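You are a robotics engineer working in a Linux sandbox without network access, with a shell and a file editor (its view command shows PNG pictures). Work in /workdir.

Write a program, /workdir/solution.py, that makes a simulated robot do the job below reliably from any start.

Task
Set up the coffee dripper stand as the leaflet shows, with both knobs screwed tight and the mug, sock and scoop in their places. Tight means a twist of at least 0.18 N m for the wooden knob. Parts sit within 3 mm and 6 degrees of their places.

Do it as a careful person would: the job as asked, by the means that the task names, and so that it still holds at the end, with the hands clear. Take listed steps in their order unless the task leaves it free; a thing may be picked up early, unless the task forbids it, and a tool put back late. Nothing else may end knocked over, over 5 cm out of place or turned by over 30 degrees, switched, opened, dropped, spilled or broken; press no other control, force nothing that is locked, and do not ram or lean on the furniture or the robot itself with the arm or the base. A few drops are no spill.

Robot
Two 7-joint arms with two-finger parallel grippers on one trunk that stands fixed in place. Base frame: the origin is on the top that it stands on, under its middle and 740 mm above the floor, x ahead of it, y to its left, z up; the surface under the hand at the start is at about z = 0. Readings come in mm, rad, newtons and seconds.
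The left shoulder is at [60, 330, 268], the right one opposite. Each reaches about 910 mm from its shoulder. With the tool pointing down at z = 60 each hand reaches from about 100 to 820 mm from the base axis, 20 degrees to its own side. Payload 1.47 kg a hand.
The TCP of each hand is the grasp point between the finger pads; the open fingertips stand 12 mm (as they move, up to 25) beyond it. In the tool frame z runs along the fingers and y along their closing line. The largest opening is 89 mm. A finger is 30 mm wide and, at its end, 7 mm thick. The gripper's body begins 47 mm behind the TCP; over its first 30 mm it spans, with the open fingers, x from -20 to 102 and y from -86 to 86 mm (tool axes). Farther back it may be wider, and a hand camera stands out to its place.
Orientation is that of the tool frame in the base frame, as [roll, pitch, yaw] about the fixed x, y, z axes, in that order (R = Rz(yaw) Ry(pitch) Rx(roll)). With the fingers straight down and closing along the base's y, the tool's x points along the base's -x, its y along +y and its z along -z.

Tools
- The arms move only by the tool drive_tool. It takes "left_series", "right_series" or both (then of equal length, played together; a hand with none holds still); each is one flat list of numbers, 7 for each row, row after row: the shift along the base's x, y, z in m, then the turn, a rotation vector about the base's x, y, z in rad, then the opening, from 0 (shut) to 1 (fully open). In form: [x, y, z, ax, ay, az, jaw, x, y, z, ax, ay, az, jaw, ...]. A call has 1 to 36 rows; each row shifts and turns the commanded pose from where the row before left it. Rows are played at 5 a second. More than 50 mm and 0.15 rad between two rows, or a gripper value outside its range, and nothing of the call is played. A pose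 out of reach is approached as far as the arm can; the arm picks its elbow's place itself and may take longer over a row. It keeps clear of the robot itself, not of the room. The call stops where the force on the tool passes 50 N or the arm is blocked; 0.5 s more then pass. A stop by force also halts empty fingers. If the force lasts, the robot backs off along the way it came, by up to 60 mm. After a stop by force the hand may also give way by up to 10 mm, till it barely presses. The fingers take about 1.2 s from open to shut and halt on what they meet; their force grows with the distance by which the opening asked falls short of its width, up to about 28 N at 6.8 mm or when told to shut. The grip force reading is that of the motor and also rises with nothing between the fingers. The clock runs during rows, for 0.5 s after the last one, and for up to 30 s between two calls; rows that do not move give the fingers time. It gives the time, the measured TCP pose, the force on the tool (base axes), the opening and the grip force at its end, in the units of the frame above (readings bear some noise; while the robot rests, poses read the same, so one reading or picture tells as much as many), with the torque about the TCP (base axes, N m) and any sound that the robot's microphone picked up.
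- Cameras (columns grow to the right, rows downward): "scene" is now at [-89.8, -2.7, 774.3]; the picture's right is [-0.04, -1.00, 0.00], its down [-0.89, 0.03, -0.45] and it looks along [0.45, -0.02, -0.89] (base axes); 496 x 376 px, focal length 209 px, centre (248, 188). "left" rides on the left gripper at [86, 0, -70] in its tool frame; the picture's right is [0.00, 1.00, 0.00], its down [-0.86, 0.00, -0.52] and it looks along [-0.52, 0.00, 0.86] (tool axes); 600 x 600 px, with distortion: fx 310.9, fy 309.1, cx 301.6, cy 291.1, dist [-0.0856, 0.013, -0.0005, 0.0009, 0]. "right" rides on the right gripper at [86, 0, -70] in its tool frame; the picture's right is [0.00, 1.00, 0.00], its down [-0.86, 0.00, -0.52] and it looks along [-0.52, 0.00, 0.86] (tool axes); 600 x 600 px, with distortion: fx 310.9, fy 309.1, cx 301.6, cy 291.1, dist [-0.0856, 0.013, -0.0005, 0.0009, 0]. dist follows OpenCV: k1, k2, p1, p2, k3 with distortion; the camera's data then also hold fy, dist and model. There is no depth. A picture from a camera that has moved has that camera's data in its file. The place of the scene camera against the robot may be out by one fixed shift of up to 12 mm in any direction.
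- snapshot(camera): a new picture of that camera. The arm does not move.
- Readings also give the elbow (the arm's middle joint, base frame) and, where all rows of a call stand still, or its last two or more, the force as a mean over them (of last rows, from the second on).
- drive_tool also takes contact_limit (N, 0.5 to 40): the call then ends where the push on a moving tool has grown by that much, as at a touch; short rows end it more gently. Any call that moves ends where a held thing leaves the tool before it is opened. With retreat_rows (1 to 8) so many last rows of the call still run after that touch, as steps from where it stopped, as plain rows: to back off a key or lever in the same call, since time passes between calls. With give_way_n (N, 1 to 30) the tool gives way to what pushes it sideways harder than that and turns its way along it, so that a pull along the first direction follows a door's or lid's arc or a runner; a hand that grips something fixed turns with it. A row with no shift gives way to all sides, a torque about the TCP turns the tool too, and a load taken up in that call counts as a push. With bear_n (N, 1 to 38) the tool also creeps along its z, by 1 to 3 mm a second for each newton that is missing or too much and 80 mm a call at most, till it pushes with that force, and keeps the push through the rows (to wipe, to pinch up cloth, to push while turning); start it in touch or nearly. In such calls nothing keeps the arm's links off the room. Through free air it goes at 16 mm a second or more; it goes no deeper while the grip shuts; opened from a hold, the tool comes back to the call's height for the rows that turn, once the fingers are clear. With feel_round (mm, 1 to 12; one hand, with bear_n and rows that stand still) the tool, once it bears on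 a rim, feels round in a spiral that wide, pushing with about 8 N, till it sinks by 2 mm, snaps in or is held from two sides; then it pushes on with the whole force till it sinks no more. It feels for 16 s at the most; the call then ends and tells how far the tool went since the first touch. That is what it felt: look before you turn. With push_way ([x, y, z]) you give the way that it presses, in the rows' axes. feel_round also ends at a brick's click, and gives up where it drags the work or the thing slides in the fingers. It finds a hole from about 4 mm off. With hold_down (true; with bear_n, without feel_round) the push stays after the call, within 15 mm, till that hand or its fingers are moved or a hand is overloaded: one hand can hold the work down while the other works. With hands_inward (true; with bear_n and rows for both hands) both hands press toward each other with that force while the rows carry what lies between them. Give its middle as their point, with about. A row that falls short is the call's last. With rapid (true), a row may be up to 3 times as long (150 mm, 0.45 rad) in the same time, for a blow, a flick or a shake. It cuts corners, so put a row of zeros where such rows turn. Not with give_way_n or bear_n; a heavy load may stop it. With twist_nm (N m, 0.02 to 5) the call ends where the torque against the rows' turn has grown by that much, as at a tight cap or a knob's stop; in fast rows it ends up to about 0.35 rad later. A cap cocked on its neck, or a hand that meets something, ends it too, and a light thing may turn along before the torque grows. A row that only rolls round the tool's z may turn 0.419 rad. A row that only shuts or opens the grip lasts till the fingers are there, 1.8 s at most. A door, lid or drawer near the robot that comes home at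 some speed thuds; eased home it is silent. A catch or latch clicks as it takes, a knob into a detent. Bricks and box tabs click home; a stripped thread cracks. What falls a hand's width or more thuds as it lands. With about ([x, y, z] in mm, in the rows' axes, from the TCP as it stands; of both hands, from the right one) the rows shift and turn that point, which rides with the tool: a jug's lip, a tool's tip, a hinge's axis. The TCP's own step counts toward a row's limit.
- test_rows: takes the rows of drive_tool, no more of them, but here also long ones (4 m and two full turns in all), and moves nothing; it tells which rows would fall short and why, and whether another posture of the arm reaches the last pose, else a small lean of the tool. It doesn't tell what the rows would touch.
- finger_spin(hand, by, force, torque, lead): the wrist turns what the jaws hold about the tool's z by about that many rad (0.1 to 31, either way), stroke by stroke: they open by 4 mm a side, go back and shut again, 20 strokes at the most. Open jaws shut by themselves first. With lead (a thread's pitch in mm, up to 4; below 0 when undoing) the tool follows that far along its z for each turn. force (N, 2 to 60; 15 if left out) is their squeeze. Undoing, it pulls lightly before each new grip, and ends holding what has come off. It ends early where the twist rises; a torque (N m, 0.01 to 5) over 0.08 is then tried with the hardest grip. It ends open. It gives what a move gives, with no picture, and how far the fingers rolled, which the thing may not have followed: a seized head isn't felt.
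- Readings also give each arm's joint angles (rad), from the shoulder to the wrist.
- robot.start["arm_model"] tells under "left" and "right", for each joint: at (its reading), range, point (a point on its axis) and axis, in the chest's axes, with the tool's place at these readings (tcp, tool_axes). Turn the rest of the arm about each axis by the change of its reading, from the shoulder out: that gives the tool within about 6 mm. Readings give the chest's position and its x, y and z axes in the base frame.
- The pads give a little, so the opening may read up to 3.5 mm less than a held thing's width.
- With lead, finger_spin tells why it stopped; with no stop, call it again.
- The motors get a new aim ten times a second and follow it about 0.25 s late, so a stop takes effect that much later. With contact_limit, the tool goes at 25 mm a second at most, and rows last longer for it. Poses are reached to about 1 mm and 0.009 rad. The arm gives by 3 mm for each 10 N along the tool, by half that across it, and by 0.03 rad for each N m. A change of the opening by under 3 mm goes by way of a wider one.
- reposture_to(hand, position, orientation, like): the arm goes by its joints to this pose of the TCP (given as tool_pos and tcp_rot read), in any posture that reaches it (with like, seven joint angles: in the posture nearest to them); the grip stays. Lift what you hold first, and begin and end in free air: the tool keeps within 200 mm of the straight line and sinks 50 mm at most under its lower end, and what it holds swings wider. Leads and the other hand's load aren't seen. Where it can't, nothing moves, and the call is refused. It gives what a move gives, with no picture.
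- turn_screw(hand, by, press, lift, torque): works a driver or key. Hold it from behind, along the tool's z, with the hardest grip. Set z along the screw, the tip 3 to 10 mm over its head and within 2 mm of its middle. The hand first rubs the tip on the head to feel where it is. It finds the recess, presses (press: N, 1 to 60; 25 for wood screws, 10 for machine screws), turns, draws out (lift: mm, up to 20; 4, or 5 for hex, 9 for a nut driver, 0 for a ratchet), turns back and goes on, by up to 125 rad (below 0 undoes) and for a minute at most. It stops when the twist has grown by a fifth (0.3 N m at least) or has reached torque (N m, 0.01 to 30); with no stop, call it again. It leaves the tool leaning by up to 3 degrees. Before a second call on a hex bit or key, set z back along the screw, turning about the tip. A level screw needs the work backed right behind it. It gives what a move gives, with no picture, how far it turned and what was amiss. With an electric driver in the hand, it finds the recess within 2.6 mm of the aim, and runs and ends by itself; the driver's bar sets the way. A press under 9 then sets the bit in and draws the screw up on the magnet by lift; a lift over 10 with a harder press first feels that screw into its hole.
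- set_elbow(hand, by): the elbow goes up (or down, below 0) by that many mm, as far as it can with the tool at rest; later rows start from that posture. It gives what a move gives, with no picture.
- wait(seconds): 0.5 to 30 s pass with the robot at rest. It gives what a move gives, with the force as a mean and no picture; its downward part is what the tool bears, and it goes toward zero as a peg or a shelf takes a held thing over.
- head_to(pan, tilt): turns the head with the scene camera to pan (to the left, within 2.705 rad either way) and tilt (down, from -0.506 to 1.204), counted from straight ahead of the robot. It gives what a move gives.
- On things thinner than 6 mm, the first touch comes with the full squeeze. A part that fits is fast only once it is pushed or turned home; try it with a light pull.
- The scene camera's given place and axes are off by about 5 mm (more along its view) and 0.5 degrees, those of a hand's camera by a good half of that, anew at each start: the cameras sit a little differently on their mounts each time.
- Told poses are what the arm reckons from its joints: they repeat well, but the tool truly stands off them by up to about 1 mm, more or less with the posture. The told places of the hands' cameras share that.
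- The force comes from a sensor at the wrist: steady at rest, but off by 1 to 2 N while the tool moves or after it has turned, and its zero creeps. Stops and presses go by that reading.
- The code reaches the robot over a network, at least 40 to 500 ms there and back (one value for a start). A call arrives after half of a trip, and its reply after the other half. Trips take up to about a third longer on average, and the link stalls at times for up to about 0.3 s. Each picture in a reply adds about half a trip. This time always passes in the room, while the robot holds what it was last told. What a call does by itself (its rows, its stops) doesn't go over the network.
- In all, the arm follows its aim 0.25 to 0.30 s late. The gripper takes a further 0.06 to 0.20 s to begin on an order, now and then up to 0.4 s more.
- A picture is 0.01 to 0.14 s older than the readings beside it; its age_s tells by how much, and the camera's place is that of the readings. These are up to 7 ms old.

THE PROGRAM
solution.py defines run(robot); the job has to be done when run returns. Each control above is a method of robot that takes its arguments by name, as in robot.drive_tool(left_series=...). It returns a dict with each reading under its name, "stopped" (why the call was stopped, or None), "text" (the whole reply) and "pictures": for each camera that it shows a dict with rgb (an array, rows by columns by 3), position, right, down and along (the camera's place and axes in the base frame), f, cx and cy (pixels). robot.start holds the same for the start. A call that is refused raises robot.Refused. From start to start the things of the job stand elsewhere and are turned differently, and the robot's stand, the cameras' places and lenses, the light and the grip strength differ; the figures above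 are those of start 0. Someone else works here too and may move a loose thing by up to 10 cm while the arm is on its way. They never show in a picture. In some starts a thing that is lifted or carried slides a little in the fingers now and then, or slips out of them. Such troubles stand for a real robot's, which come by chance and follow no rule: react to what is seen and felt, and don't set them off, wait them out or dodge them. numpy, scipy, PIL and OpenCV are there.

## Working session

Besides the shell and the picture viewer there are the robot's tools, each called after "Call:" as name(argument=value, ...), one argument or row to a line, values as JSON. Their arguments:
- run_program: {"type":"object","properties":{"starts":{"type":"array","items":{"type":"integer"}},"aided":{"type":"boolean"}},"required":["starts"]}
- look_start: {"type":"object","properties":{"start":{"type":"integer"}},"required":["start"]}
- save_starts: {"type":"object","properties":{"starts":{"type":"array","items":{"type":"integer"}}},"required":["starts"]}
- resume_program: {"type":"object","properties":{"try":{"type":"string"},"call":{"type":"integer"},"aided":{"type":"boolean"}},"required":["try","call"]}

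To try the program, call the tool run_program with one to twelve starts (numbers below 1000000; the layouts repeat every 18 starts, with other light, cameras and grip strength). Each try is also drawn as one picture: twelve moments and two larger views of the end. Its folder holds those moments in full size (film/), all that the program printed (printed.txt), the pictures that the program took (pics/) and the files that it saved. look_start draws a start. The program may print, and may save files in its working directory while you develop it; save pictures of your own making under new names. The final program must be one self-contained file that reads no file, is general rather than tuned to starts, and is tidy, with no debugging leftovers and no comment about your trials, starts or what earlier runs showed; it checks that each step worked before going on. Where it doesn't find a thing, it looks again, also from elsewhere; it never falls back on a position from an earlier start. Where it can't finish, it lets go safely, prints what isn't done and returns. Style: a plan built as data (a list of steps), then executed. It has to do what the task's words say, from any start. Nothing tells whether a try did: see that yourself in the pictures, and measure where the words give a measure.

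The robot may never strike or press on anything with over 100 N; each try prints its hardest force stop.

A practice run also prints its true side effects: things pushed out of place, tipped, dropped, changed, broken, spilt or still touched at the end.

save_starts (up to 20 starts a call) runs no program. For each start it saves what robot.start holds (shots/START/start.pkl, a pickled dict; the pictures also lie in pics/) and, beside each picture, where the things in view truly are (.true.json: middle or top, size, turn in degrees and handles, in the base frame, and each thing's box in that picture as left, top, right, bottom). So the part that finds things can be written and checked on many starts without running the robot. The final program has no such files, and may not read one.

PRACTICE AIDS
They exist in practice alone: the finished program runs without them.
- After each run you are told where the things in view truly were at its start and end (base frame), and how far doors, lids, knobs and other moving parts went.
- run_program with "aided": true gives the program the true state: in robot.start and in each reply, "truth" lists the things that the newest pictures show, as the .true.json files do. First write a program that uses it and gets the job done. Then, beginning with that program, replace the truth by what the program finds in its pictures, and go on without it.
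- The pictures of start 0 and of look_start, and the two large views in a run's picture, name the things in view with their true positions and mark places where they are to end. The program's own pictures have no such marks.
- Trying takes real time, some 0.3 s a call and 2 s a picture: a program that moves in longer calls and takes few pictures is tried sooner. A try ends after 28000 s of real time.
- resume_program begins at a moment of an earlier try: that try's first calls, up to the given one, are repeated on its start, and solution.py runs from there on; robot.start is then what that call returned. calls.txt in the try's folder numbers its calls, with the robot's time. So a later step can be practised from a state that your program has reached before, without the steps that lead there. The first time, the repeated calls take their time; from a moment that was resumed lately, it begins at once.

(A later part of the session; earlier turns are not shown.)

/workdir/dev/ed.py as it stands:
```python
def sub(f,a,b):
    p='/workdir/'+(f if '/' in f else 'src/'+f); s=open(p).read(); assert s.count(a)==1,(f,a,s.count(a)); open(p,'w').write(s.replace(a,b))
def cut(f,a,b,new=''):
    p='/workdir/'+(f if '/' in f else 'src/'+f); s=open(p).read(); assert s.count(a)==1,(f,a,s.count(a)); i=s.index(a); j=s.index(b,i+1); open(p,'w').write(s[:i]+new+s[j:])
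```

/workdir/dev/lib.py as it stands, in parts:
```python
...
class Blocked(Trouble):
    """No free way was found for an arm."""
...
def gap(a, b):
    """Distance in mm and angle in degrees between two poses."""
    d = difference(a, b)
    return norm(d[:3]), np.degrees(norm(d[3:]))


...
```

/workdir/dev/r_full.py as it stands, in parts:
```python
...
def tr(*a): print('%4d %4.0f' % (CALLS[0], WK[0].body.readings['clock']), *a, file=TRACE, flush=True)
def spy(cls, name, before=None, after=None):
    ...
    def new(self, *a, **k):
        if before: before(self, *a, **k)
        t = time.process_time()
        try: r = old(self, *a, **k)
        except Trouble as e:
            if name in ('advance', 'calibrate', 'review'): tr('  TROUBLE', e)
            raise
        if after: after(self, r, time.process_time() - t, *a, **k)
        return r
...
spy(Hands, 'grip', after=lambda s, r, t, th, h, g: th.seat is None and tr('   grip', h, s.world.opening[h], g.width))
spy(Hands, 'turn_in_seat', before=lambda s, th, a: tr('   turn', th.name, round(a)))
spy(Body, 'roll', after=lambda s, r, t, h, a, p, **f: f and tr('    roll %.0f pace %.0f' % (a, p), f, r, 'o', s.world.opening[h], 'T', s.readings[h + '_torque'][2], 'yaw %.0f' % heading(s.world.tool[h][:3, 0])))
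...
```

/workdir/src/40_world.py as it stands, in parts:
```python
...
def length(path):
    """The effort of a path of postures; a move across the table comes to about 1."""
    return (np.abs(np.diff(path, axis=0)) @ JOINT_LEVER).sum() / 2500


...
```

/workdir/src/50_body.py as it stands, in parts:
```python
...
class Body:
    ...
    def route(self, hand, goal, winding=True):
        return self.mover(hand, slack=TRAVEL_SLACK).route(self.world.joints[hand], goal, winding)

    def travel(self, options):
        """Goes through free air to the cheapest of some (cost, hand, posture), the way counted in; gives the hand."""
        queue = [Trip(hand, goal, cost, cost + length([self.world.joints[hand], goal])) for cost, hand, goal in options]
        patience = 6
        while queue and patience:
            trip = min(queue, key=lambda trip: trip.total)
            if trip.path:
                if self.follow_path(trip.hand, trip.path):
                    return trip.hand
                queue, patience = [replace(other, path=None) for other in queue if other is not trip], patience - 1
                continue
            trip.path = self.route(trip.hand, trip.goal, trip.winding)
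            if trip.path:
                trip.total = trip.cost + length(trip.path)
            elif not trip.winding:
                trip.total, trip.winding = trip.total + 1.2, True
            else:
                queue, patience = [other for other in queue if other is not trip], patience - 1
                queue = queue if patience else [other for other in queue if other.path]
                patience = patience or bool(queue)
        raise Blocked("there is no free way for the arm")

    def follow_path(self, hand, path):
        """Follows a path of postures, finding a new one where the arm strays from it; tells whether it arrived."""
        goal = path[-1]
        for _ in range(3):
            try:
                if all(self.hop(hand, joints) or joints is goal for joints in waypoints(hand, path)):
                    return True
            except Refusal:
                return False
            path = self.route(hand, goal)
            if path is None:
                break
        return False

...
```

```bash
cd /workdir; cat src/80_work*
```

```text
# ---------------------------------------------------------------------------------------------------------- the job

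@dataclass(eq=False)
class Step:
    """One step of the leaflet. Steps of the same stage may be taken in either order.

    seat is the part's pose in the base's frame, and depth how far it goes into or over its supports. When it is lowered
    it has to touch down between the heights in `lands`. It is then pressed home with `press` N, or screwed down to a
    `twist` of so many N m. If it has a front, it may be put in up to `askew` degrees off and be turned in its seat.
    """
    stage: int
    title: str
    part: str
    seat: np.ndarray
    depth: float
    supports: tuple = ()
    lands: tuple = (-3.5, 2.5)
    press: float = 0.0
    twist: float = 0.0
    askew: int = 0


POST_FOOT = BASE_HEIGHT - TENON
TOP_LEVEL = POST_FOOT + SHOULDER_HEIGHT + TOP_HEIGHT
STUD_LEFT = STUD_TIP - SHOULDER_HEIGHT - TOP_HEIGHT

PLAN = [
    Step(1, "mug into the recess", "mug", shift(0, POST_Y, 18) @ turn(2, 241), 4, askew=60),
    Step(2, "left post into its socket", "post A", shift(-POST_X, POST_Y, POST_FOOT), TENON, press=15),
    Step(2, "right post into its socket", "post B", shift(POST_X, POST_Y, POST_FOOT), TENON, press=15),
    Step(3, "top over the studs", "top", shift(0, POST_Y, TOP_LEVEL - TOP_HEIGHT), STUD_LEFT + TOP_HEIGHT,
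         supports=("post A", "post B")),
    Step(4, "left knob screwed tight", "knob A", shift(-POST_X, POST_Y, TOP_LEVEL), STUD_LEFT, supports=("post A",),
         lands=(3.5, 7.0), twist=0.18),
    Step(4, "right knob screwed tight", "knob B", shift(POST_X, POST_Y, TOP_LEVEL), STUD_LEFT, supports=("post B",),
         lands=(3.5, 7.0), twist=0.18),
    Step(5, "sock into the top", "sock", shift(0, POST_Y, TOP_LEVEL), 80, supports=("top",), lands=(-4.5, 4), askew=45),
    Step(6, "scoop into its hole", "scoop", shift(*SCOOP_HOLE, 6), 16, lands=(-4.5, 5), askew=180),
]
SEATS = {step.part: step.seat for step in PLAN}

ATTEMPTS = 14
TOUCH, JAMMED = 4.0, 12.0
NUDGES = [(0, 0), (1.1, 0), (-1.1, 0), (0, 1.1), (0, -1.1)]
FINE_ANGLE, ALLOWED_ANGLE = 3.0, 5.5
ENOUGH_SIDES = 5
PITCH, SNUG, SPARE_TWIST = 1.0, 0.1, 0.12
FULL_STROKE, SHORT_STROKE = -200.0, -60.0
QUICK, GENTLE = 16.0, 1.7


class Hands:
    """Takes hold of things, puts them down and turns them. Keeps a list of tool poses at which that went wrong."""

    def __init__(self, body, eyes):
        self.body, self.eyes, self.world = body, eyes, body.world
        self.shunned = []

    def planner(self, thing):
        return Planner(self.world, thing, self.shunned)

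    @contextmanager
    def trying(self, hand, tool):
        try:
            yield
        except Trouble:
            self.shunned.append((hand, tool))
            raise

    def take_stance(self, thing, hand, grasp, place, stroke=()):
        """Brings a hand before a place, or over it if it is loaded, with the other arm clear of all that follows."""
        planner = self.planner(thing)
        place.lift = planner.free_lift(place.pose) if thing.seat is None else LIFTS[0]
        if not thing.holder:
            self.body.set_opening(hand, min(self.body.jaw[hand] * FULL_OPENING, grasp.opening))
        for stance in itertools.islice(planner.stances(hand, grasp, place), 3):
            needed = [stance.backed, stance.lifted, stance.gripping, *planner.free_way(hand, grasp, stance, stroke)]
            with suppress(Blocked):
                self.body.reach(hand, stance.lifted if thing.holder else stance.backed, needed)
                self.world.booked[hand] = needed
                return
        raise Blocked(f"the {hand} arm cannot get there with the {thing.name}")

    @contextmanager
    def fingers_round(self, thing, hand, grasp, stroke=()):
        """Brings the open fingers round a thing, if it is still there; unless they end holding it, they draw back."""
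        body, planned = self.body, thing.pose
        with self.trying(hand, planned @ grasp.pose):
            self.take_stance(thing, hand, grasp, Place(planned), stroke)
        body.set_opening(hand, grasp.opening)
        if not self.eyes.is_still_at(thing, planned, hand, 8):
            raise Trouble(f"the {thing.name} is not where it was")
        planned, tool = thing.pose, thing.pose @ grasp.pose
        body.glide(hand, tool @ shift(z=-40))
        body.settle(hand, tool @ shift(z=-40), 0.8)
        try:
            if body.glide(hand, tool, contact_limit=TOUCH):
                body.glide(hand, self.world.tool[hand] @ shift(z=-1.5))
            if thing.seat is None and not self.eyes.is_still_at(thing, planned, hand, 5):
                raise Trouble(f"the {thing.name} is not where it was")
            with self.trying(hand, tool):
                if gap(self.world.tool[hand], tool)[0] > 4.5:
                    raise Trouble(f"the fingers met something on their way to the {thing.name}")
                yield
        finally:
            if not thing.holder:
                self.let_go(hand, grasp)

    def grip(self, thing, hand, grasp):
        self.body.set_opening(hand, 0)
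        if abs(self.world.opening[hand] - grasp.width) > 4.5:
            raise Trouble(f"the fingers did not close on the {thing.name} as they should")

    def let_go(self, hand, grasp):
        load = self.world.load_of(hand)
        if load:
            load.holder = None
        self.body.set_opening(hand, grasp.opening)
        self.body.glide(hand, self.world.tool[hand] @ shift(z=-APPROACH), step=10)
        self.world.booked[hand] = []

    def pick(self, thing, leg):
        with self.fingers_round(thing, leg.hand, leg.grasp):
            self.grip(thing, leg.hand, leg.grasp)
            in_tool = inverse(self.world.tool[leg.hand]) @ thing.pose
            thing.holder, thing.in_tool = leg.hand, shift(y=-apply(in_tool, leg.grasp.pose[:3, 3])[1]) @ in_tool
        self.body.glide(leg.hand, raised(self.world.tool[leg.hand], leg.start.lift), step=10)

    def bring_over(self, thing, leg, stroke=()):
        self.take_stance(thing, leg.hand, replace(leg.grasp, pose=inverse(thing.in_tool)), leg.end, stroke)

    def set_down(self, thing, leg):
        """Lays a held thing on a free spot of the table."""
        tool = leg.end.pose @ inverse(thing.in_tool)
        with self.trying(leg.hand, tool):
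            self.bring_over(thing, leg)
        self.body.glide(leg.hand, raised(tool, -15), step=4, contact_limit=TOUCH)
        thing.pose = leg.end.pose
        self.let_go(leg.hand, leg.grasp)

    def put_away(self, thing):
        """Gets a thing out of the hand: onto a free spot if there is a way to one, or else straight down."""
        hand, planner = thing.holder, self.planner(thing)
        leg = planner.first_leg(planner.resting_places(final=True))
        with suppress(Trouble):
            if leg:
                self.set_down(thing, leg)
        if thing.holder:
            lowest = apply(thing.pose, thing.shape.corners)[:, 2].min()
            self.body.glide(hand, raised(self.world.tool[hand], -lowest - 5), step=4, contact_limit=TOUCH)
            self.let_go(hand, planner.grasps[0])

    def lower(self, step, hand, tool):
        """Lowers a held part until it touches, trying a little to each side if it stands on a rim; says if it is in."""
        body = self.body
        for nudge in NUDGES:
            start = shift(*nudge, step.depth + 4) @ tool
            body.glide(hand, start)
            body.settle(hand, start)
            touched = body.glide(hand, raised(start, -step.depth - 8), step=4, contact_limit=TOUCH)
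            if touched and step.press and self.world.tool[hand][2, 3] - tool[2, 3] < step.depth - 5:
                body.play(hand, [np.zeros(6)] * 6, bear_n=step.press, push_way=[0, 0, -1])
                return True
            height = self.world.tool[hand][2, 3] - tool[2, 3]
            if not touched or height < step.lands[1]:
                return touched and height > step.lands[0]
            body.glide(hand, start, step=8)
        return False

    def free_tools(self, thing, hand, grasp, stroke):
        """The tool's poses for as much of a thing's stroke as the arm is free to make from where it is."""
        tools = [pose @ inverse(thing.pose) @ self.world.tool[hand] for pose in stroke]
        mover = Mover(self.world, hand, grasp.opening, thing, seating=True)
        return tools[:len(mover.free_way(self.world.joints[hand], tools))]

    def adjust(self, thing, target):
        """Without lifting a thing, shifts it to a pose and turns it toward that pose as far as one stroke gets."""
        before = thing.pose
        angle = heading((inverse(target) @ before)[:3, 0])
        stroke = shifting(before, target @ turn(2, angle)) + turning(target @ turn(2, angle), -angle)
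        hand, grasp = self.planner(thing).turning_key(stroke)
        with self.fingers_round(thing, hand, grasp, stroke):
            self.grip(thing, hand, grasp)
            in_tool = inverse(self.world.tool[hand]) @ thing.pose
            tools = self.free_tools(thing, hand, grasp, [thing.pose @ inverse(before) @ pose for pose in stroke])
            jammed = self.body.glide(hand, *tools, step=6, contact_limit=JAMMED)
            self.world.put(thing, self.world.tool[hand] @ in_tool)
            if jammed or len(tools) < 2:
                raise Trouble(f"the {thing.name} cannot be moved that way")

    def screw_down(self, step, thing):
        """Turns a knob stroke by stroke until it is snug, then tightens it to well over the twist that is asked."""
        body, world, spare = self.body, self.world, SPARE_TWIST
        hand, grasp = self.planner(thing).turning_key(turning(thing.pose, FULL_STROKE))

        def stroke(most, pace, twist):
            """Grips, turns, lets loose and goes back; tells whether the knob resisted with that twist."""
            poses, start = turning(thing.pose, most), heading(world.tool[hand][:3, 0])
            arc, unloaded = most * len(self.free_tools(thing, hand, grasp, poses)) / len(poses), body.twist(hand)
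            if arc > -30:
                raise Trouble(f"the {hand} arm has no room to turn the {thing.name}")
            self.grip(thing, hand, grasp)
            resisted = body.roll(hand, arc, pace, twist_nm=twist + max(unloaded - body.twist(hand), 0))
            turned = wrap(heading(world.tool[hand][:3, 0]) - start - arc / 2) + arc / 2
            body.set_opening(hand, grasp.opening)
            world.put(thing, raised(thing.pose, max(PITCH * turned / 360, step.seat[2, 3] - thing.seat[2, 3])))
            body.roll(hand, -turned, QUICK)
            body.settle(hand, thing.pose @ grasp.pose, 0.8)
            return resisted

        with self.fingers_round(thing, hand, grasp, turning(thing.pose, FULL_STROKE)):
            for _ in range(40):
                if stroke(FULL_STROKE, QUICK, SNUG):
                    if stroke(SHORT_STROKE, GENTLE, step.twist + spare):
                        return
                    spare = max(0.7 * spare, 0.02)
            raise Trouble(f"the {thing.name} does not get tight")


class Worker:
    """Carries out the steps of the plan and keeps count of those that are done."""

    def __init__(self, robot):
        self.world = World()
        self.body = Body(robot, self.world)
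        self.eyes = Eyes(self.body)
        self.hands = Hands(self.body, self.eyes)
        self.done, self.tight = set(), set()
        self.tolerance = dict.fromkeys(PLAN, FINE_ANGLE)

    def persist(self, title, action):
        """Repeats an action, whatever went wrong in it, until it says that nothing is left to do."""
        for _ in range(ATTEMPTS):
            self.world.booked = {hand: [] for hand in HANDS}
            try:
                if action():
                    return
            except Lost:
                raise
            except Trouble as trouble:
                print(f"{title}: {trouble}; trying again")
        raise Trouble(f"{title}: out of attempts")

    def get_bearings(self):
        self.eyes.survey(self.eyes.find_room(), [thing for thing in self.world.things if thing.shape is not LEAFLET])
        self.persist("measuring the base", self.eyes.calibrate)

    def elbow_room(self, base_pose):
        """From how many sides a hand could get at the last part of the finished stand, with the base in some pose."""
        with self.world.supposing():
            for step in PLAN:
                self.world[step.part].seat = step.seat
            self.world.put(self.world["base"], base_pose)
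            return Planner(self.world, self.world[PLAN[-1].part]).open_sides()

    def roomier_place(self, base):
        """A pose to slide the base to, if the hands would be too cramped where it lies."""
        best, most = None, self.elbow_room(base.pose) + 1
        for pose in self.hands.planner(base).slide_ends()[:120] if most < ENOUGH_SIDES else ():
            sides = self.elbow_room(pose)
            if sides > most:
                best, most = pose, sides
            if most > ENOUGH_SIDES:
                break
        return best

    def make_room(self):
        """Slides the base, while it is still empty, to where the hands will get at all of its seats."""
        base = self.world["base"]
        for _ in range(4):
            target = self.roomier_place(base)
            if target is None:
                break
            with suppress(Trouble):
                self.hands.adjust(base, target)
            self.persist("looking at the base", lambda: self.eyes.inspect(base))

    def goal(self, step):
        """Where the part belongs: its seat on the base, following its supports as they truly stand."""
        base = self.world["base"].pose
        if not step.supports:
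            return base @ step.seat
        if any(self.world[name].seat is None for name in step.supports):
            raise Lost(f"what is to carry the {step.part} is no longer in its place")
        due = np.array([(*SEATS[name][:2, 3], TOP_LEVEL) for name in step.supports])
        true = np.array([apply(self.world[name].seat @ inverse(SEATS[name]), point) for name, point in zip(step.supports, due)])
        return base @ shift(*(true - due).mean(0)[:2]) @ step.seat @ turn(2, heading(true[-1] - true[0]))

    def misfit(self, step):
        """How a part stands off its goal: sideways and upward in mm, tilted and turned in degrees."""
        off = inverse(self.goal(step)) @ self.world[step.part].pose
        return norm(off[:2, 3]), off[2, 3], tilt_of(off), heading(off[:3, 0])

    def sits(self, step):
        sideways, upward, tilt, _ = self.misfit(step)
        return sideways < 4.5 and upward < step.lands[1] + 0.7 and tilt < 7.5

    def stands_true(self, step):
        """Whether a part that can lean or turn in its seat is upright and faces the right way."""
        return not step.askew or np.abs(self.misfit(step)[2:]).max() <= self.tolerance[step]

    def next_leg(self, step, thing):
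        """The first carry on the best way of a thing to the seat of a step, or None."""
        goal, planner = self.goal(step), self.hands.planner(thing)
        twins = [turn(2, yaw) for yaw in range(0, 360, 30)] if thing.shape.spins else thing.shape.twins
        places = [Place(goal @ twin, final=True) for twin in twins]
        places += [Place(goal @ turn(2, yaw), True, LEG_COST + abs(yaw) / 60)
                   for yaw in range(-step.askew, step.askew + 1, 15) if yaw]
        leg = planner.first_leg(places)
        if leg is None or leg.cost > 3.5 * LEG_COST:
            leg = planner.first_leg(places + planner.resting_places())
        return leg

    def easiest_order(self, steps):
        """Orders the steps of a stage, and shares out its like parts, so that the arms have the least trouble."""
        parts, options = [self.world[step.part] for step in steps], []
        if len(steps) < 2 or any(part.seat is not None for part in parts):
            return steps
        for part in parts:
            self.persist(f"looking at the {part.name}", lambda: self.eyes.inspect(part))
        for order, shares in itertools.product(itertools.permutations(steps), itertools.permutations(parts)):
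            cost = 0.0
            with self.world.supposing():
                for step, part in zip(order, shares):
                    leg = self.next_leg(step, part)
                    cost += leg.cost if leg else 100
                    part.pose = self.goal(step)
            options.append((cost, order, shares))
        _, order, shares = min(options, key=lambda option: option[0])
        for step, part in zip(order, shares):
            part.name = step.part
        return order

    def carry_out(self, step):
        if step not in self.done:
            self.persist(step.title, lambda: self.advance(step))

    def advance(self, step):
        """Does the next thing that a step needs, and tells whether the step is done by that."""
        thing = self.world[step.part]
        try:
            if thing.seat is None:
                self.carry(step, thing)
            elif step.twist and thing not in self.tight:
                self.hands.screw_down(step, thing)
                self.tight.add(thing)
            elif not self.stands_true(step):
                if abs(self.misfit(step)[3]) < 10:
                    self.tolerance[step] = min(self.tolerance[step] + 0.7, ALLOWED_ANGLE)
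                self.hands.adjust(thing, self.goal(step))
        finally:
            if thing.seat is not None and thing.pose is not None:
                self.check(step, [] if step.askew else [self.eyes.picture(hand) for hand in HANDS])
        return step in self.done

    def carry(self, step, thing):
        if not thing.holder:
            self.eyes.inspect(thing)
        leg = self.next_leg(step, thing)
        if leg is None:
            if thing.holder:
                self.hands.put_away(thing)
            raise Trouble(f"no way was found to carry the {thing.name}")
        if not thing.holder:
            self.hands.pick(thing, leg)
        if leg.end.final:
            self.fit_in(step, thing, leg)
        else:
            self.hands.set_down(thing, leg)

    def fit_in(self, step, thing, leg):
        """Measures a held part over its seat and puts it in; it is let go only once it is felt and seen to sit."""
        world, body, eyes, hands, hand = self.world, self.body, self.eyes, self.hands, leg.hand
        twin = inverse(self.goal(step)) @ leg.end.pose
        with hands.trying(hand, leg.end.pose @ inverse(thing.in_tool)):
            hands.bring_over(thing, leg, turning(leg.end.pose, SHORT_STROKE) if step.twist else ())
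            if not eyes.measure_load(thing, apply(self.goal(step), (0, 0, step.depth * (thing.shape is not SOCK)))):
                raise Trouble(f"the {thing.name} cannot be made out in the hand")
        tool = self.goal(step) @ twin @ inverse(thing.in_tool)
        distance, angle = gap(world.tool[hand], raised(tool, leg.end.lift))
        if distance > 8 or angle > 6:
            raise Trouble(f"the {thing.name} has shifted in the fingers")
        body.glide(hand, raised(tool, leg.end.lift))
        with hands.trying(hand, tool):
            if not (hands.lower(step, hand, tool) and eyes.sees_load(thing) and self.sits(step)):
                body.glide(hand, raised(world.tool[hand], tool[2, 3] + leg.end.lift - world.tool[hand][2, 3]), step=8)
                raise Trouble(f"the {thing.name} did not go in")
        if step.twist:
            tools = hands.free_tools(thing, hand, leg.grasp, turning(thing.pose, SHORT_STROKE))
            body.glide(hand, *[raised(pose, -0.07 * count) for count, pose in enumerate(tools)], twist_nm=SNUG)
        thing.seat = inverse(world["base"].pose) @ thing.pose
        hands.let_go(hand, leg.grasp)

    def measure_seated(self, step, views):
        """Measures the stand and a part in it; a part with a front is tried in all the ways that it might face."""
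        thing = self.world[step.part]
        self.eyes.measure_frame(views)
        yaws = [6, -6, *range(15, 360, 30)] if step.askew else []
        return self.eyes.measure_on_stand(thing, views, [thing.pose @ turn(2, yaw) for yaw in yaws])

    def check(self, step, views):
        """Judges a seated part by some views, and by closer ones if there is any doubt, and records the verdict."""
        world, eyes, thing = self.world, self.eyes, self.world[step.part]
        self.done.discard(step)
        expected, support = thing.seat, self.measure_seated(step, views) if views else Support(0, 0)
        if not (support.confirms and self.sits(step) and self.stands_true(step)) or (
                thing in self.tight and self.misfit(step)[1] > 1.5):
            world.put(thing, world["base"].pose @ expected)
            views = eyes.look_round(landmarks_of(thing), FROM_ABOVE if step.askew else FROM_THE_SIDE, [thing], 2)
            support = self.measure_seated(step, views or [eyes.picture(hand) for hand in HANDS])
        if support.denies and eyes.is_gone(thing, views):
            self.tight.discard(thing)
            eyes.find_again(thing, views)
            raise Trouble(f"the {thing.name} did not stay in its place")
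        if support.confirms and not self.sits(step) and not step.twist:
            thing.seat = None
            raise Trouble(f"the {thing.name} does not sit well")
        _, upward, tilt, yaw = self.misfit(step)
        if upward > 2:
            self.tight.discard(thing)
        if self.stands_true(step) and (thing in self.tight or not step.twist):
            self.done.add(step)
            self.tolerance[step] = ALLOWED_ANGLE
        if tilt < FINE_ANGLE or not step.askew:
            world.put(thing, self.goal(step) @ shift(z=max(upward, 0) * bool(step.twist)) @ turn(2, yaw))

    def review(self):
        """Looks the whole stand over from several sides; tells whether every step still holds."""
        parts = [self.world[step.part] for step in PLAN]
        views = self.eyes.look_round(np.concatenate([landmarks_of(part)[:4] for part in parts]), FROM_AFAR, parts, 3)
        for step in PLAN:
            try:
                self.check(step, views)
            except Trouble as trouble:
                print(f"{step.title}: {trouble}")
        return len(self.done) == len(PLAN)

    def stand_back(self):
        """Puts down whatever is held and draws both arms away from the stand."""
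        self.world.booked = {hand: [] for hand in HANDS}
        for thing in self.world.things:
            with suppress(Trouble):
                if thing.holder:
                    self.hands.put_away(thing)
        base = self.world["base"]
        for hand in HANDS if base.pose is not None else ():
            with suppress(Trouble):
                self.body.park(hand, lambda joints: -min(norm(tool_pose(hand, joints)[:2, 3] - base.centre[:2]), 350) / 100)


def run(robot):
    worker = Worker(robot)
    try:
        worker.get_bearings()
        worker.make_room()
        for _ in range(3):
            for _, steps in itertools.groupby(PLAN, key=lambda step: step.stage):
                for step in worker.easiest_order(list(steps)):
                    worker.carry_out(step)
            if worker.review():
                break
    except Trouble as trouble:
        print(f"Giving up: {trouble}")
    finally:
        worker.stand_back()
    undone = [step.title for step in PLAN if step not in worker.done]
    print("Not done: " + "; ".join(undone) if undone else "The dripper stand is set up.")
```

```bash
cd /workdir; pkill -f mock.py; cat /tmp/mA.txt; cat dev/ed.py; python3 - <<'E'
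import sys; sys.path.insert(0,'dev')
from ed import *
sub('src/50_body.py', "@dataclass\nclass Trip:", "@dataclass(eq=False)\nclass Trip:")
cut('src/50_body.py', "        patience = 6\n", "    def follow_path", '''        failures = 0
        while queue:
            trip = min(queue, key=lambda trip: trip.total)
            if trip.path:
                if self.follow_path(trip.hand, trip.path):
                    return trip.hand
                queue, failures = [replace(other, path=None) for other in queue if other is not trip], failures + 1
            else:
                trip.path = self.route(trip.hand, trip.goal, trip.winding)
                if trip.path:
                    trip.total = trip.cost + length(trip.path)
                elif not trip.winding:
                    trip.total, trip.winding = trip.total + 1.2, True
                else:
                    queue, failures = [other for other in queue if other is not trip], failures + 1
            if failures >= 6:
                queue = [other for other in queue if other.path]
        raise Blocked("there is no free way for the arm")

''')
sub('dev/r_full.py', "spy(Hands, 'turn_in_seat', before=lambda s, th, a: tr('   turn', th.name, round(a)))", "spy(Hands, 'adjust', before=lambda s, th, a: tr('   adjust', th.name, np.round(gap(th.pose, a), 1)))")
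sub('dev/r_full.py', "('advance', 'calibrate', 'review')", "('advance', 'calibrate', 'review', 'adjust')")
E
sed -n '/def travel/,/def make_way/p' src/50_body.py; python3 build.py logged r_full; cat dev/mock.py
```

```text
9  base:6/3s mug:l/10h/8s post B:r/12h/17s post A:lr/17h/10s top:l/8h/4s knob A:ls/10h/14s knob B:ls/9h/8s sock:l/17h/10s scoop:l(0 75)/32h/34s | sim 639 cpu 118
def sub(f,a,b):
    p='/workdir/'+(f if '/' in f else 'src/'+f); s=open(p).read(); assert s.count(a)==1,(f,a,s.count(a)); open(p,'w').write(s.replace(a,b))
def cut(f,a,b,new=''):
    p='/workdir/'+(f if '/' in f else 'src/'+f); s=open(p).read(); assert s.count(a)==1,(f,a,s.count(a)); i=s.index(a); j=s.index(b,i+1); open(p,'w').write(s[:i]+new+s[j:])
    def travel(self, options):
        """Goes through free air to the cheapest of some (cost, hand, posture), the way counted in; gives the hand."""
        queue = [Trip(hand, goal, cost, cost + length([self.world.joints[hand], goal])) for cost, hand, goal in options]
        failures = 0
        while queue:
            trip = min(queue, key=lambda trip: trip.total)
            if trip.path:
                if self.follow_path(trip.hand, trip.path):
                    return trip.hand
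                queue, failures = [replace(other, path=None) for other in queue if other is not trip], failures + 1
            else:
                trip.path = self.route(trip.hand, trip.goal, trip.winding)
                if trip.path:
                    trip.total = trip.cost + length(trip.path)
                elif not trip.winding:
                    trip.total, trip.winding = trip.total + 1.2, True
                else:
                    queue, failures = [other for other in queue if other is not trip], failures + 1
            if failures >= 6:
                queue = [other for other in queue if other.path]
        raise Blocked("there is no free way for the arm")

    def follow_path(self, hand, path):
        """Follows a path of postures, finding a new one where the arm strays from it; tells whether it arrived."""
        goal = path[-1]
        for _ in range(3):
            try:
                if all(self.hop(hand, joints) or joints is goal for joints in waypoints(hand, path)):
                    return True
            except Refusal:
                return False
            path = self.route(hand, goal)
            if path is None:
                break
        return False

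    def make_way(self, hand, needed, wanted=50.0):
from data import *
import lib,time,sys,os,traceback,warnings; warnings.simplefilter('ignore')
TAB=pickle.load(open('/workdir/dev/tables.pkl','rb'))
def setup(lay,run=None,verbose=False):
    r=run or [p for p in PANS if layout(p)==lay][0]; L=load(r)
    w=true_world(TRUTH[lay],TAB[r])
    EXTRA={12:{'leaflet':(-133,404,84)},14:{'leaflet':(-339,182,146)},15:{'leaflet':(-249,14,136),'block':(0,396,135),'knob B':(98,438,0)},5:{'beaker':(-12,-142,0)}}
    for n,p in EXTRA.get(lay,{}).items(): w[n].pose=on_table(*p)
    s=w['sock']
    if tilt_of(s.pose)<10 and w['beaker'].pose is None and s.pose[2,3]>85: w['beaker'].pose=on_table(*s.pose[:2,3])
    if tilt_of(s.pose)>45:
        V=views_of(r,lambda i,l:i in(1,2,5,6)); ev=Evidence(w,V,s); t=[t for t in TRUTH[lay] if NAMES[t['name']] is SOCK][0]
        P=[raised(p,-apply(p,SOCK.corners)[:,2].min()) for p in true_poses(t)]; s.pose=P[np.argmax(ev.score(np.array(P)))]
    for t in w.located():
        if t.shape is not LEAFLET and not(t.shape is SOCK): t.pose=raised(t.pose,-apply(t.pose,t.shape.corners)[:,2].min())
    if w.table[:3,1]@w['leaflet'].pose[:3,1]<0: w.table=w.table@turn(2,180)
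    m=Mock(L[0]['state'],verbose); wk=Worker(m); wk.world=w; wk.body=body=Body(m,w); wk.eyes=eyes=Eyes(body); wk.hands=hs=Hands(body,eyes)
    class V:
        def __init__(s,h): s.eye=(w.tool[h]@CAMERA_IN_TOOL)[:3,3]; s.camera=h; m.pics.append((h,s.eye))
    m.pics=[]; eyes.picture=V; eyes.is_gone=lambda t,v:False
    lib.fit=lambda w,v,s,*a,**k:{t:Support(1,100) for t in s}
    lib.best_fit=lambda *a,**k:Support(1,100)
    og=hs.grip
    def grip(t,h,g): m.width[h]=g.width; m.held=t; og(t,h,g)
    hs.grip=grip; so=body.set_opening
    def set_opening(h,o):
        if o>0: m.width[h]=0
        so(h,o)
    body.set_opening=set_opening
    def lower(step,h,tool): body.glide(h,raised(tool,6 if step.twist else 0)); return True
    hs.lower=lower; ro=body.roll
    def roll(h,a,p,**f):
        if f and m.held.seat[2,3]-TOP_LEVEL<0.01: return True
        return ro(h,a,p,**f)
    body.roll=roll
    m.legs=[]; ca=hs.pick; ts=hs.adjust; sd=hs.screw_down
    hs.pick=lambda t,leg:(m.legs.append(leg.hand[0]),ca(t,leg))
    hs.adjust=lambda t,a:(m.legs.append('(%.0f %.0f)'%gap(t.pose,a)),ts(t,a))
    hs.screw_down=lambda *a:(m.legs.append('s'),sd(*a))
    m.ims=[]
    if os.environ.get('DBG'):
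        def init(self,*a):
            Exception.__init__(self,*a)
            if len(m.ims)<int(os.environ['DBG']):
                sys.stderr.write(str(a)+' '+' > '.join(f.name for f in traceback.extract_stack()[1:-1])+'\n'); c=w['base'].centre; m.ims+=[draw(w,c+(0,0,1300),c,400,400),draw(w,c+(900,-300,600),c,400,400)]
                pickle.dump((w,m.q),open(f'/tmp/fail{lay}.pkl','wb'))
        Trouble.__init__=init
    return w,m,body,eyes,wk
if __name__=='__main__':
    import io,contextlib; IM=[]
    for lay in map(int,sys.argv[1:]):
        w,m,body,eyes,wk=setup(lay); t0=time.time(); out=[]
        missing=[t.name for t in w.things if t.pose is None]
        try:
            eyes.calibrate(); t=time.time(); wk.make_room(); out.append(f"base:{''.join(m.legs)}{wk.elbow_room(w['base'].pose)}/{time.time()-t:.0f}s")
            for _,steps in itertools.groupby(PLAN,key=lambda s:s.stage):
                t=time.time(); steps=[s for s in steps if w[s.part].pose is not None]
                for st in wk.easiest_order(steps):
                    b=io.StringIO(); n=len(m.hops); m.legs.clear()
                    try:
                        with contextlib.redirect_stdout(b): wk.carry_out(st)
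                    finally:
                        tr=[l.split(': ',1)[1][:-14] for l in b.getvalue().split('\n') if l.startswith(st.title)]
                        out.append(f"{st.part}:{''.join(m.legs)}/{len(m.hops)-n}h/{time.time()-t:.0f}s"+(str(len(tr))+str(sorted(set(tr))) if tr else '')); t=time.time()
            if not missing: wk.review()
            wk.stand_back()
        except (Trouble,AssertionError) as e: out.append('FAIL '+str(e)+' '+'>'.join(f.name for f in traceback.extract_tb(e.__traceback__)))
        print(lay,missing or '',' '.join(out),'| sim %.0f cpu %.0f'%(m.clock,time.time()-t0),flush=True); IM+=m.ims
    if IM: tile(IM,4)
```

```bash
cd /workdir/dev; export OMP_NUM_THREADS=1 OPENBLAS_NUM_THREADS=1; cat > /tmp/prof.py <<'E'
import sys,runpy,signal,collections,traceback,time
sys.path.insert(0,'/workdir/dev')
C=collections.Counter(); SEQ=[]
def h(sig,fr):
    names=[f.name for f in traceback.extract_stack(fr) if 'lib.py' in f.filename]
    C['>'.join(names[:7])]+=1
    k='>'.join(names[:5])
    if not SEQ or SEQ[-1][0]!=k: SEQ.append([k,0])
    SEQ[-1][1]+=1
signal.signal(signal.SIGPROF,h); signal.setitimer(signal.ITIMER_PROF,1,1)
def stop(*a): raise KeyboardInterrupt
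signal.signal(signal.SIGALRM,stop); signal.alarm(int(sys.argv[1]))
sys.argv=['mock.py']+sys.argv[2:]
try: runpy.run_path('/workdir/dev/mock.py',run_name='__main__')
except KeyboardInterrupt: pass
for k,v in C.most_common(12): print(v,k)
print([tuple(s) for s in SEQ if s[1]>3])
E
(python3 /tmp/prof.py 280 1 > /tmp/p1.txt 2>&1 &) ; python3 /tmp/prof.py 280 0 > /tmp/p0.txt 2>&1; sleep 3; cat /tmp/p1.txt /tmp/p0.txt
```

```text
0  base:(0 50)6/10s mug:r/10h/22s post A:l/12h/15s post B:l/19h/19s top:r/18h/32s knob A:rs/11h/17s knob B:rs/19h/36s1['the right arm cannot get there with the knob B'] sock:r/10h/9s scoop:l(0 135)(0 49)/29h/21s | sim 695 cpu 196
110 carry_out>persist><lambda>>advance>carry>fit_in>measure_load
15 carry_out>persist><lambda>>advance>check>look_round>look
10 carry_out>persist><lambda>>advance>carry>inspect>look
10 carry_out>persist><lambda>>advance>carry>next_leg>first_leg
6 calibrate>look>travel>route>route>grow_trees>grow
4 carry_out>persist><lambda>>advance>carry>fit_in>bring_over
3 make_room>roomier_place>elbow_room>open_sides>turning_stances>stances>ranked_postures
3 easiest_order>next_leg>first_leg>guesses>hand_room>room>distance
2 make_room>roomier_place>elbow_room>open_sides>turning_stances>stances>arm_room
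2 easiest_order>persist><lambda>>inspect>look>viewpoints>ranked_postures
2 carry_out>persist><lambda>>advance>adjust>turning_key>free_way
1 __init__>like
[('calibrate>look>travel>route>route', 7), ('carry_out>persist><lambda>>advance>carry', 20), ('carry_out>persist><lambda>>advance>carry', 61), ('carry_out>persist><lambda>>advance>carry', 7), ('carry_out>persist><lambda>>advance>carry', 34), ('carry_out>persist><lambda>>advance>carry', 6), ('carry_out>persist><lambda>>advance>carry', 7), ('carry_out>persist><lambda>>advance>check', 4), ('carry_out>persist><lambda>>advance>check', 4)]
```

```bash
sleep 75; cat /tmp/p1.txt; ps aux | grep prof.py | head -3
```

```text
1  base:(35 50)6/40s mug:r/12h/6s post B:l/12h/13s post A:ll/16h/7s top:l/11h/3s knob A:rs/10h/52s knob B:rs/11h/10s sock:l/20h/8s scoop:l(0 120)(0 60)(0 16)/48h/83s | sim 743 cpu 230
96 carry_out>persist><lambda>>advance>carry>fit_in>measure_load
23 carry_out>persist><lambda>>advance>adjust>__enter__>fingers_round
18 make_room>roomier_place>elbow_room>open_sides>turning_stances>stances>ranked_postures
15 carry_out>persist><lambda>>advance>check>look_round>look
12 carry_out>persist><lambda>>advance>carry>inspect>look
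6 make_room>roomier_place>elbow_room>open_sides>turning_stances>stances>straight_way
5 make_room>roomier_place>elbow_room>open_sides>turning_stances>guesses>hand_room
5 carry_out>persist><lambda>>advance>adjust>turning_key>turning_stances
4 make_room>roomier_place>elbow_room>__init__>suits>finger_balls>ball_row
4 carry_out>persist><lambda>>advance>carry>next_leg>first_leg
4 carry_out>persist><lambda>>advance>carry>fit_in>bring_over
3 easiest_order>persist><lambda>>inspect>look>viewpoints>hidden_share
[('make_room>roomier_place>elbow_room>open_sides>turning_stances', 14), ('make_room>roomier_place>elbow_room>open_sides>turning_stances', 8), ('carry_out>persist><lambda>>advance>carry', 4), ('carry_out>persist><lambda>>advance>carry', 14), ('carry_out>persist><lambda>>advance>carry', 45), ('carry_out>persist><lambda>>advance>carry', 8), ('carry_out>persist><lambda>>advance>carry', 5), ('carry_out>persist><lambda>>advance>carry', 43), ('carry_out>persist><lambda>>advance>adjust', 24)]
agent     5782  0.0  0.0   4320  2664 ?        S    13:26   0:00 grep prof.py
```

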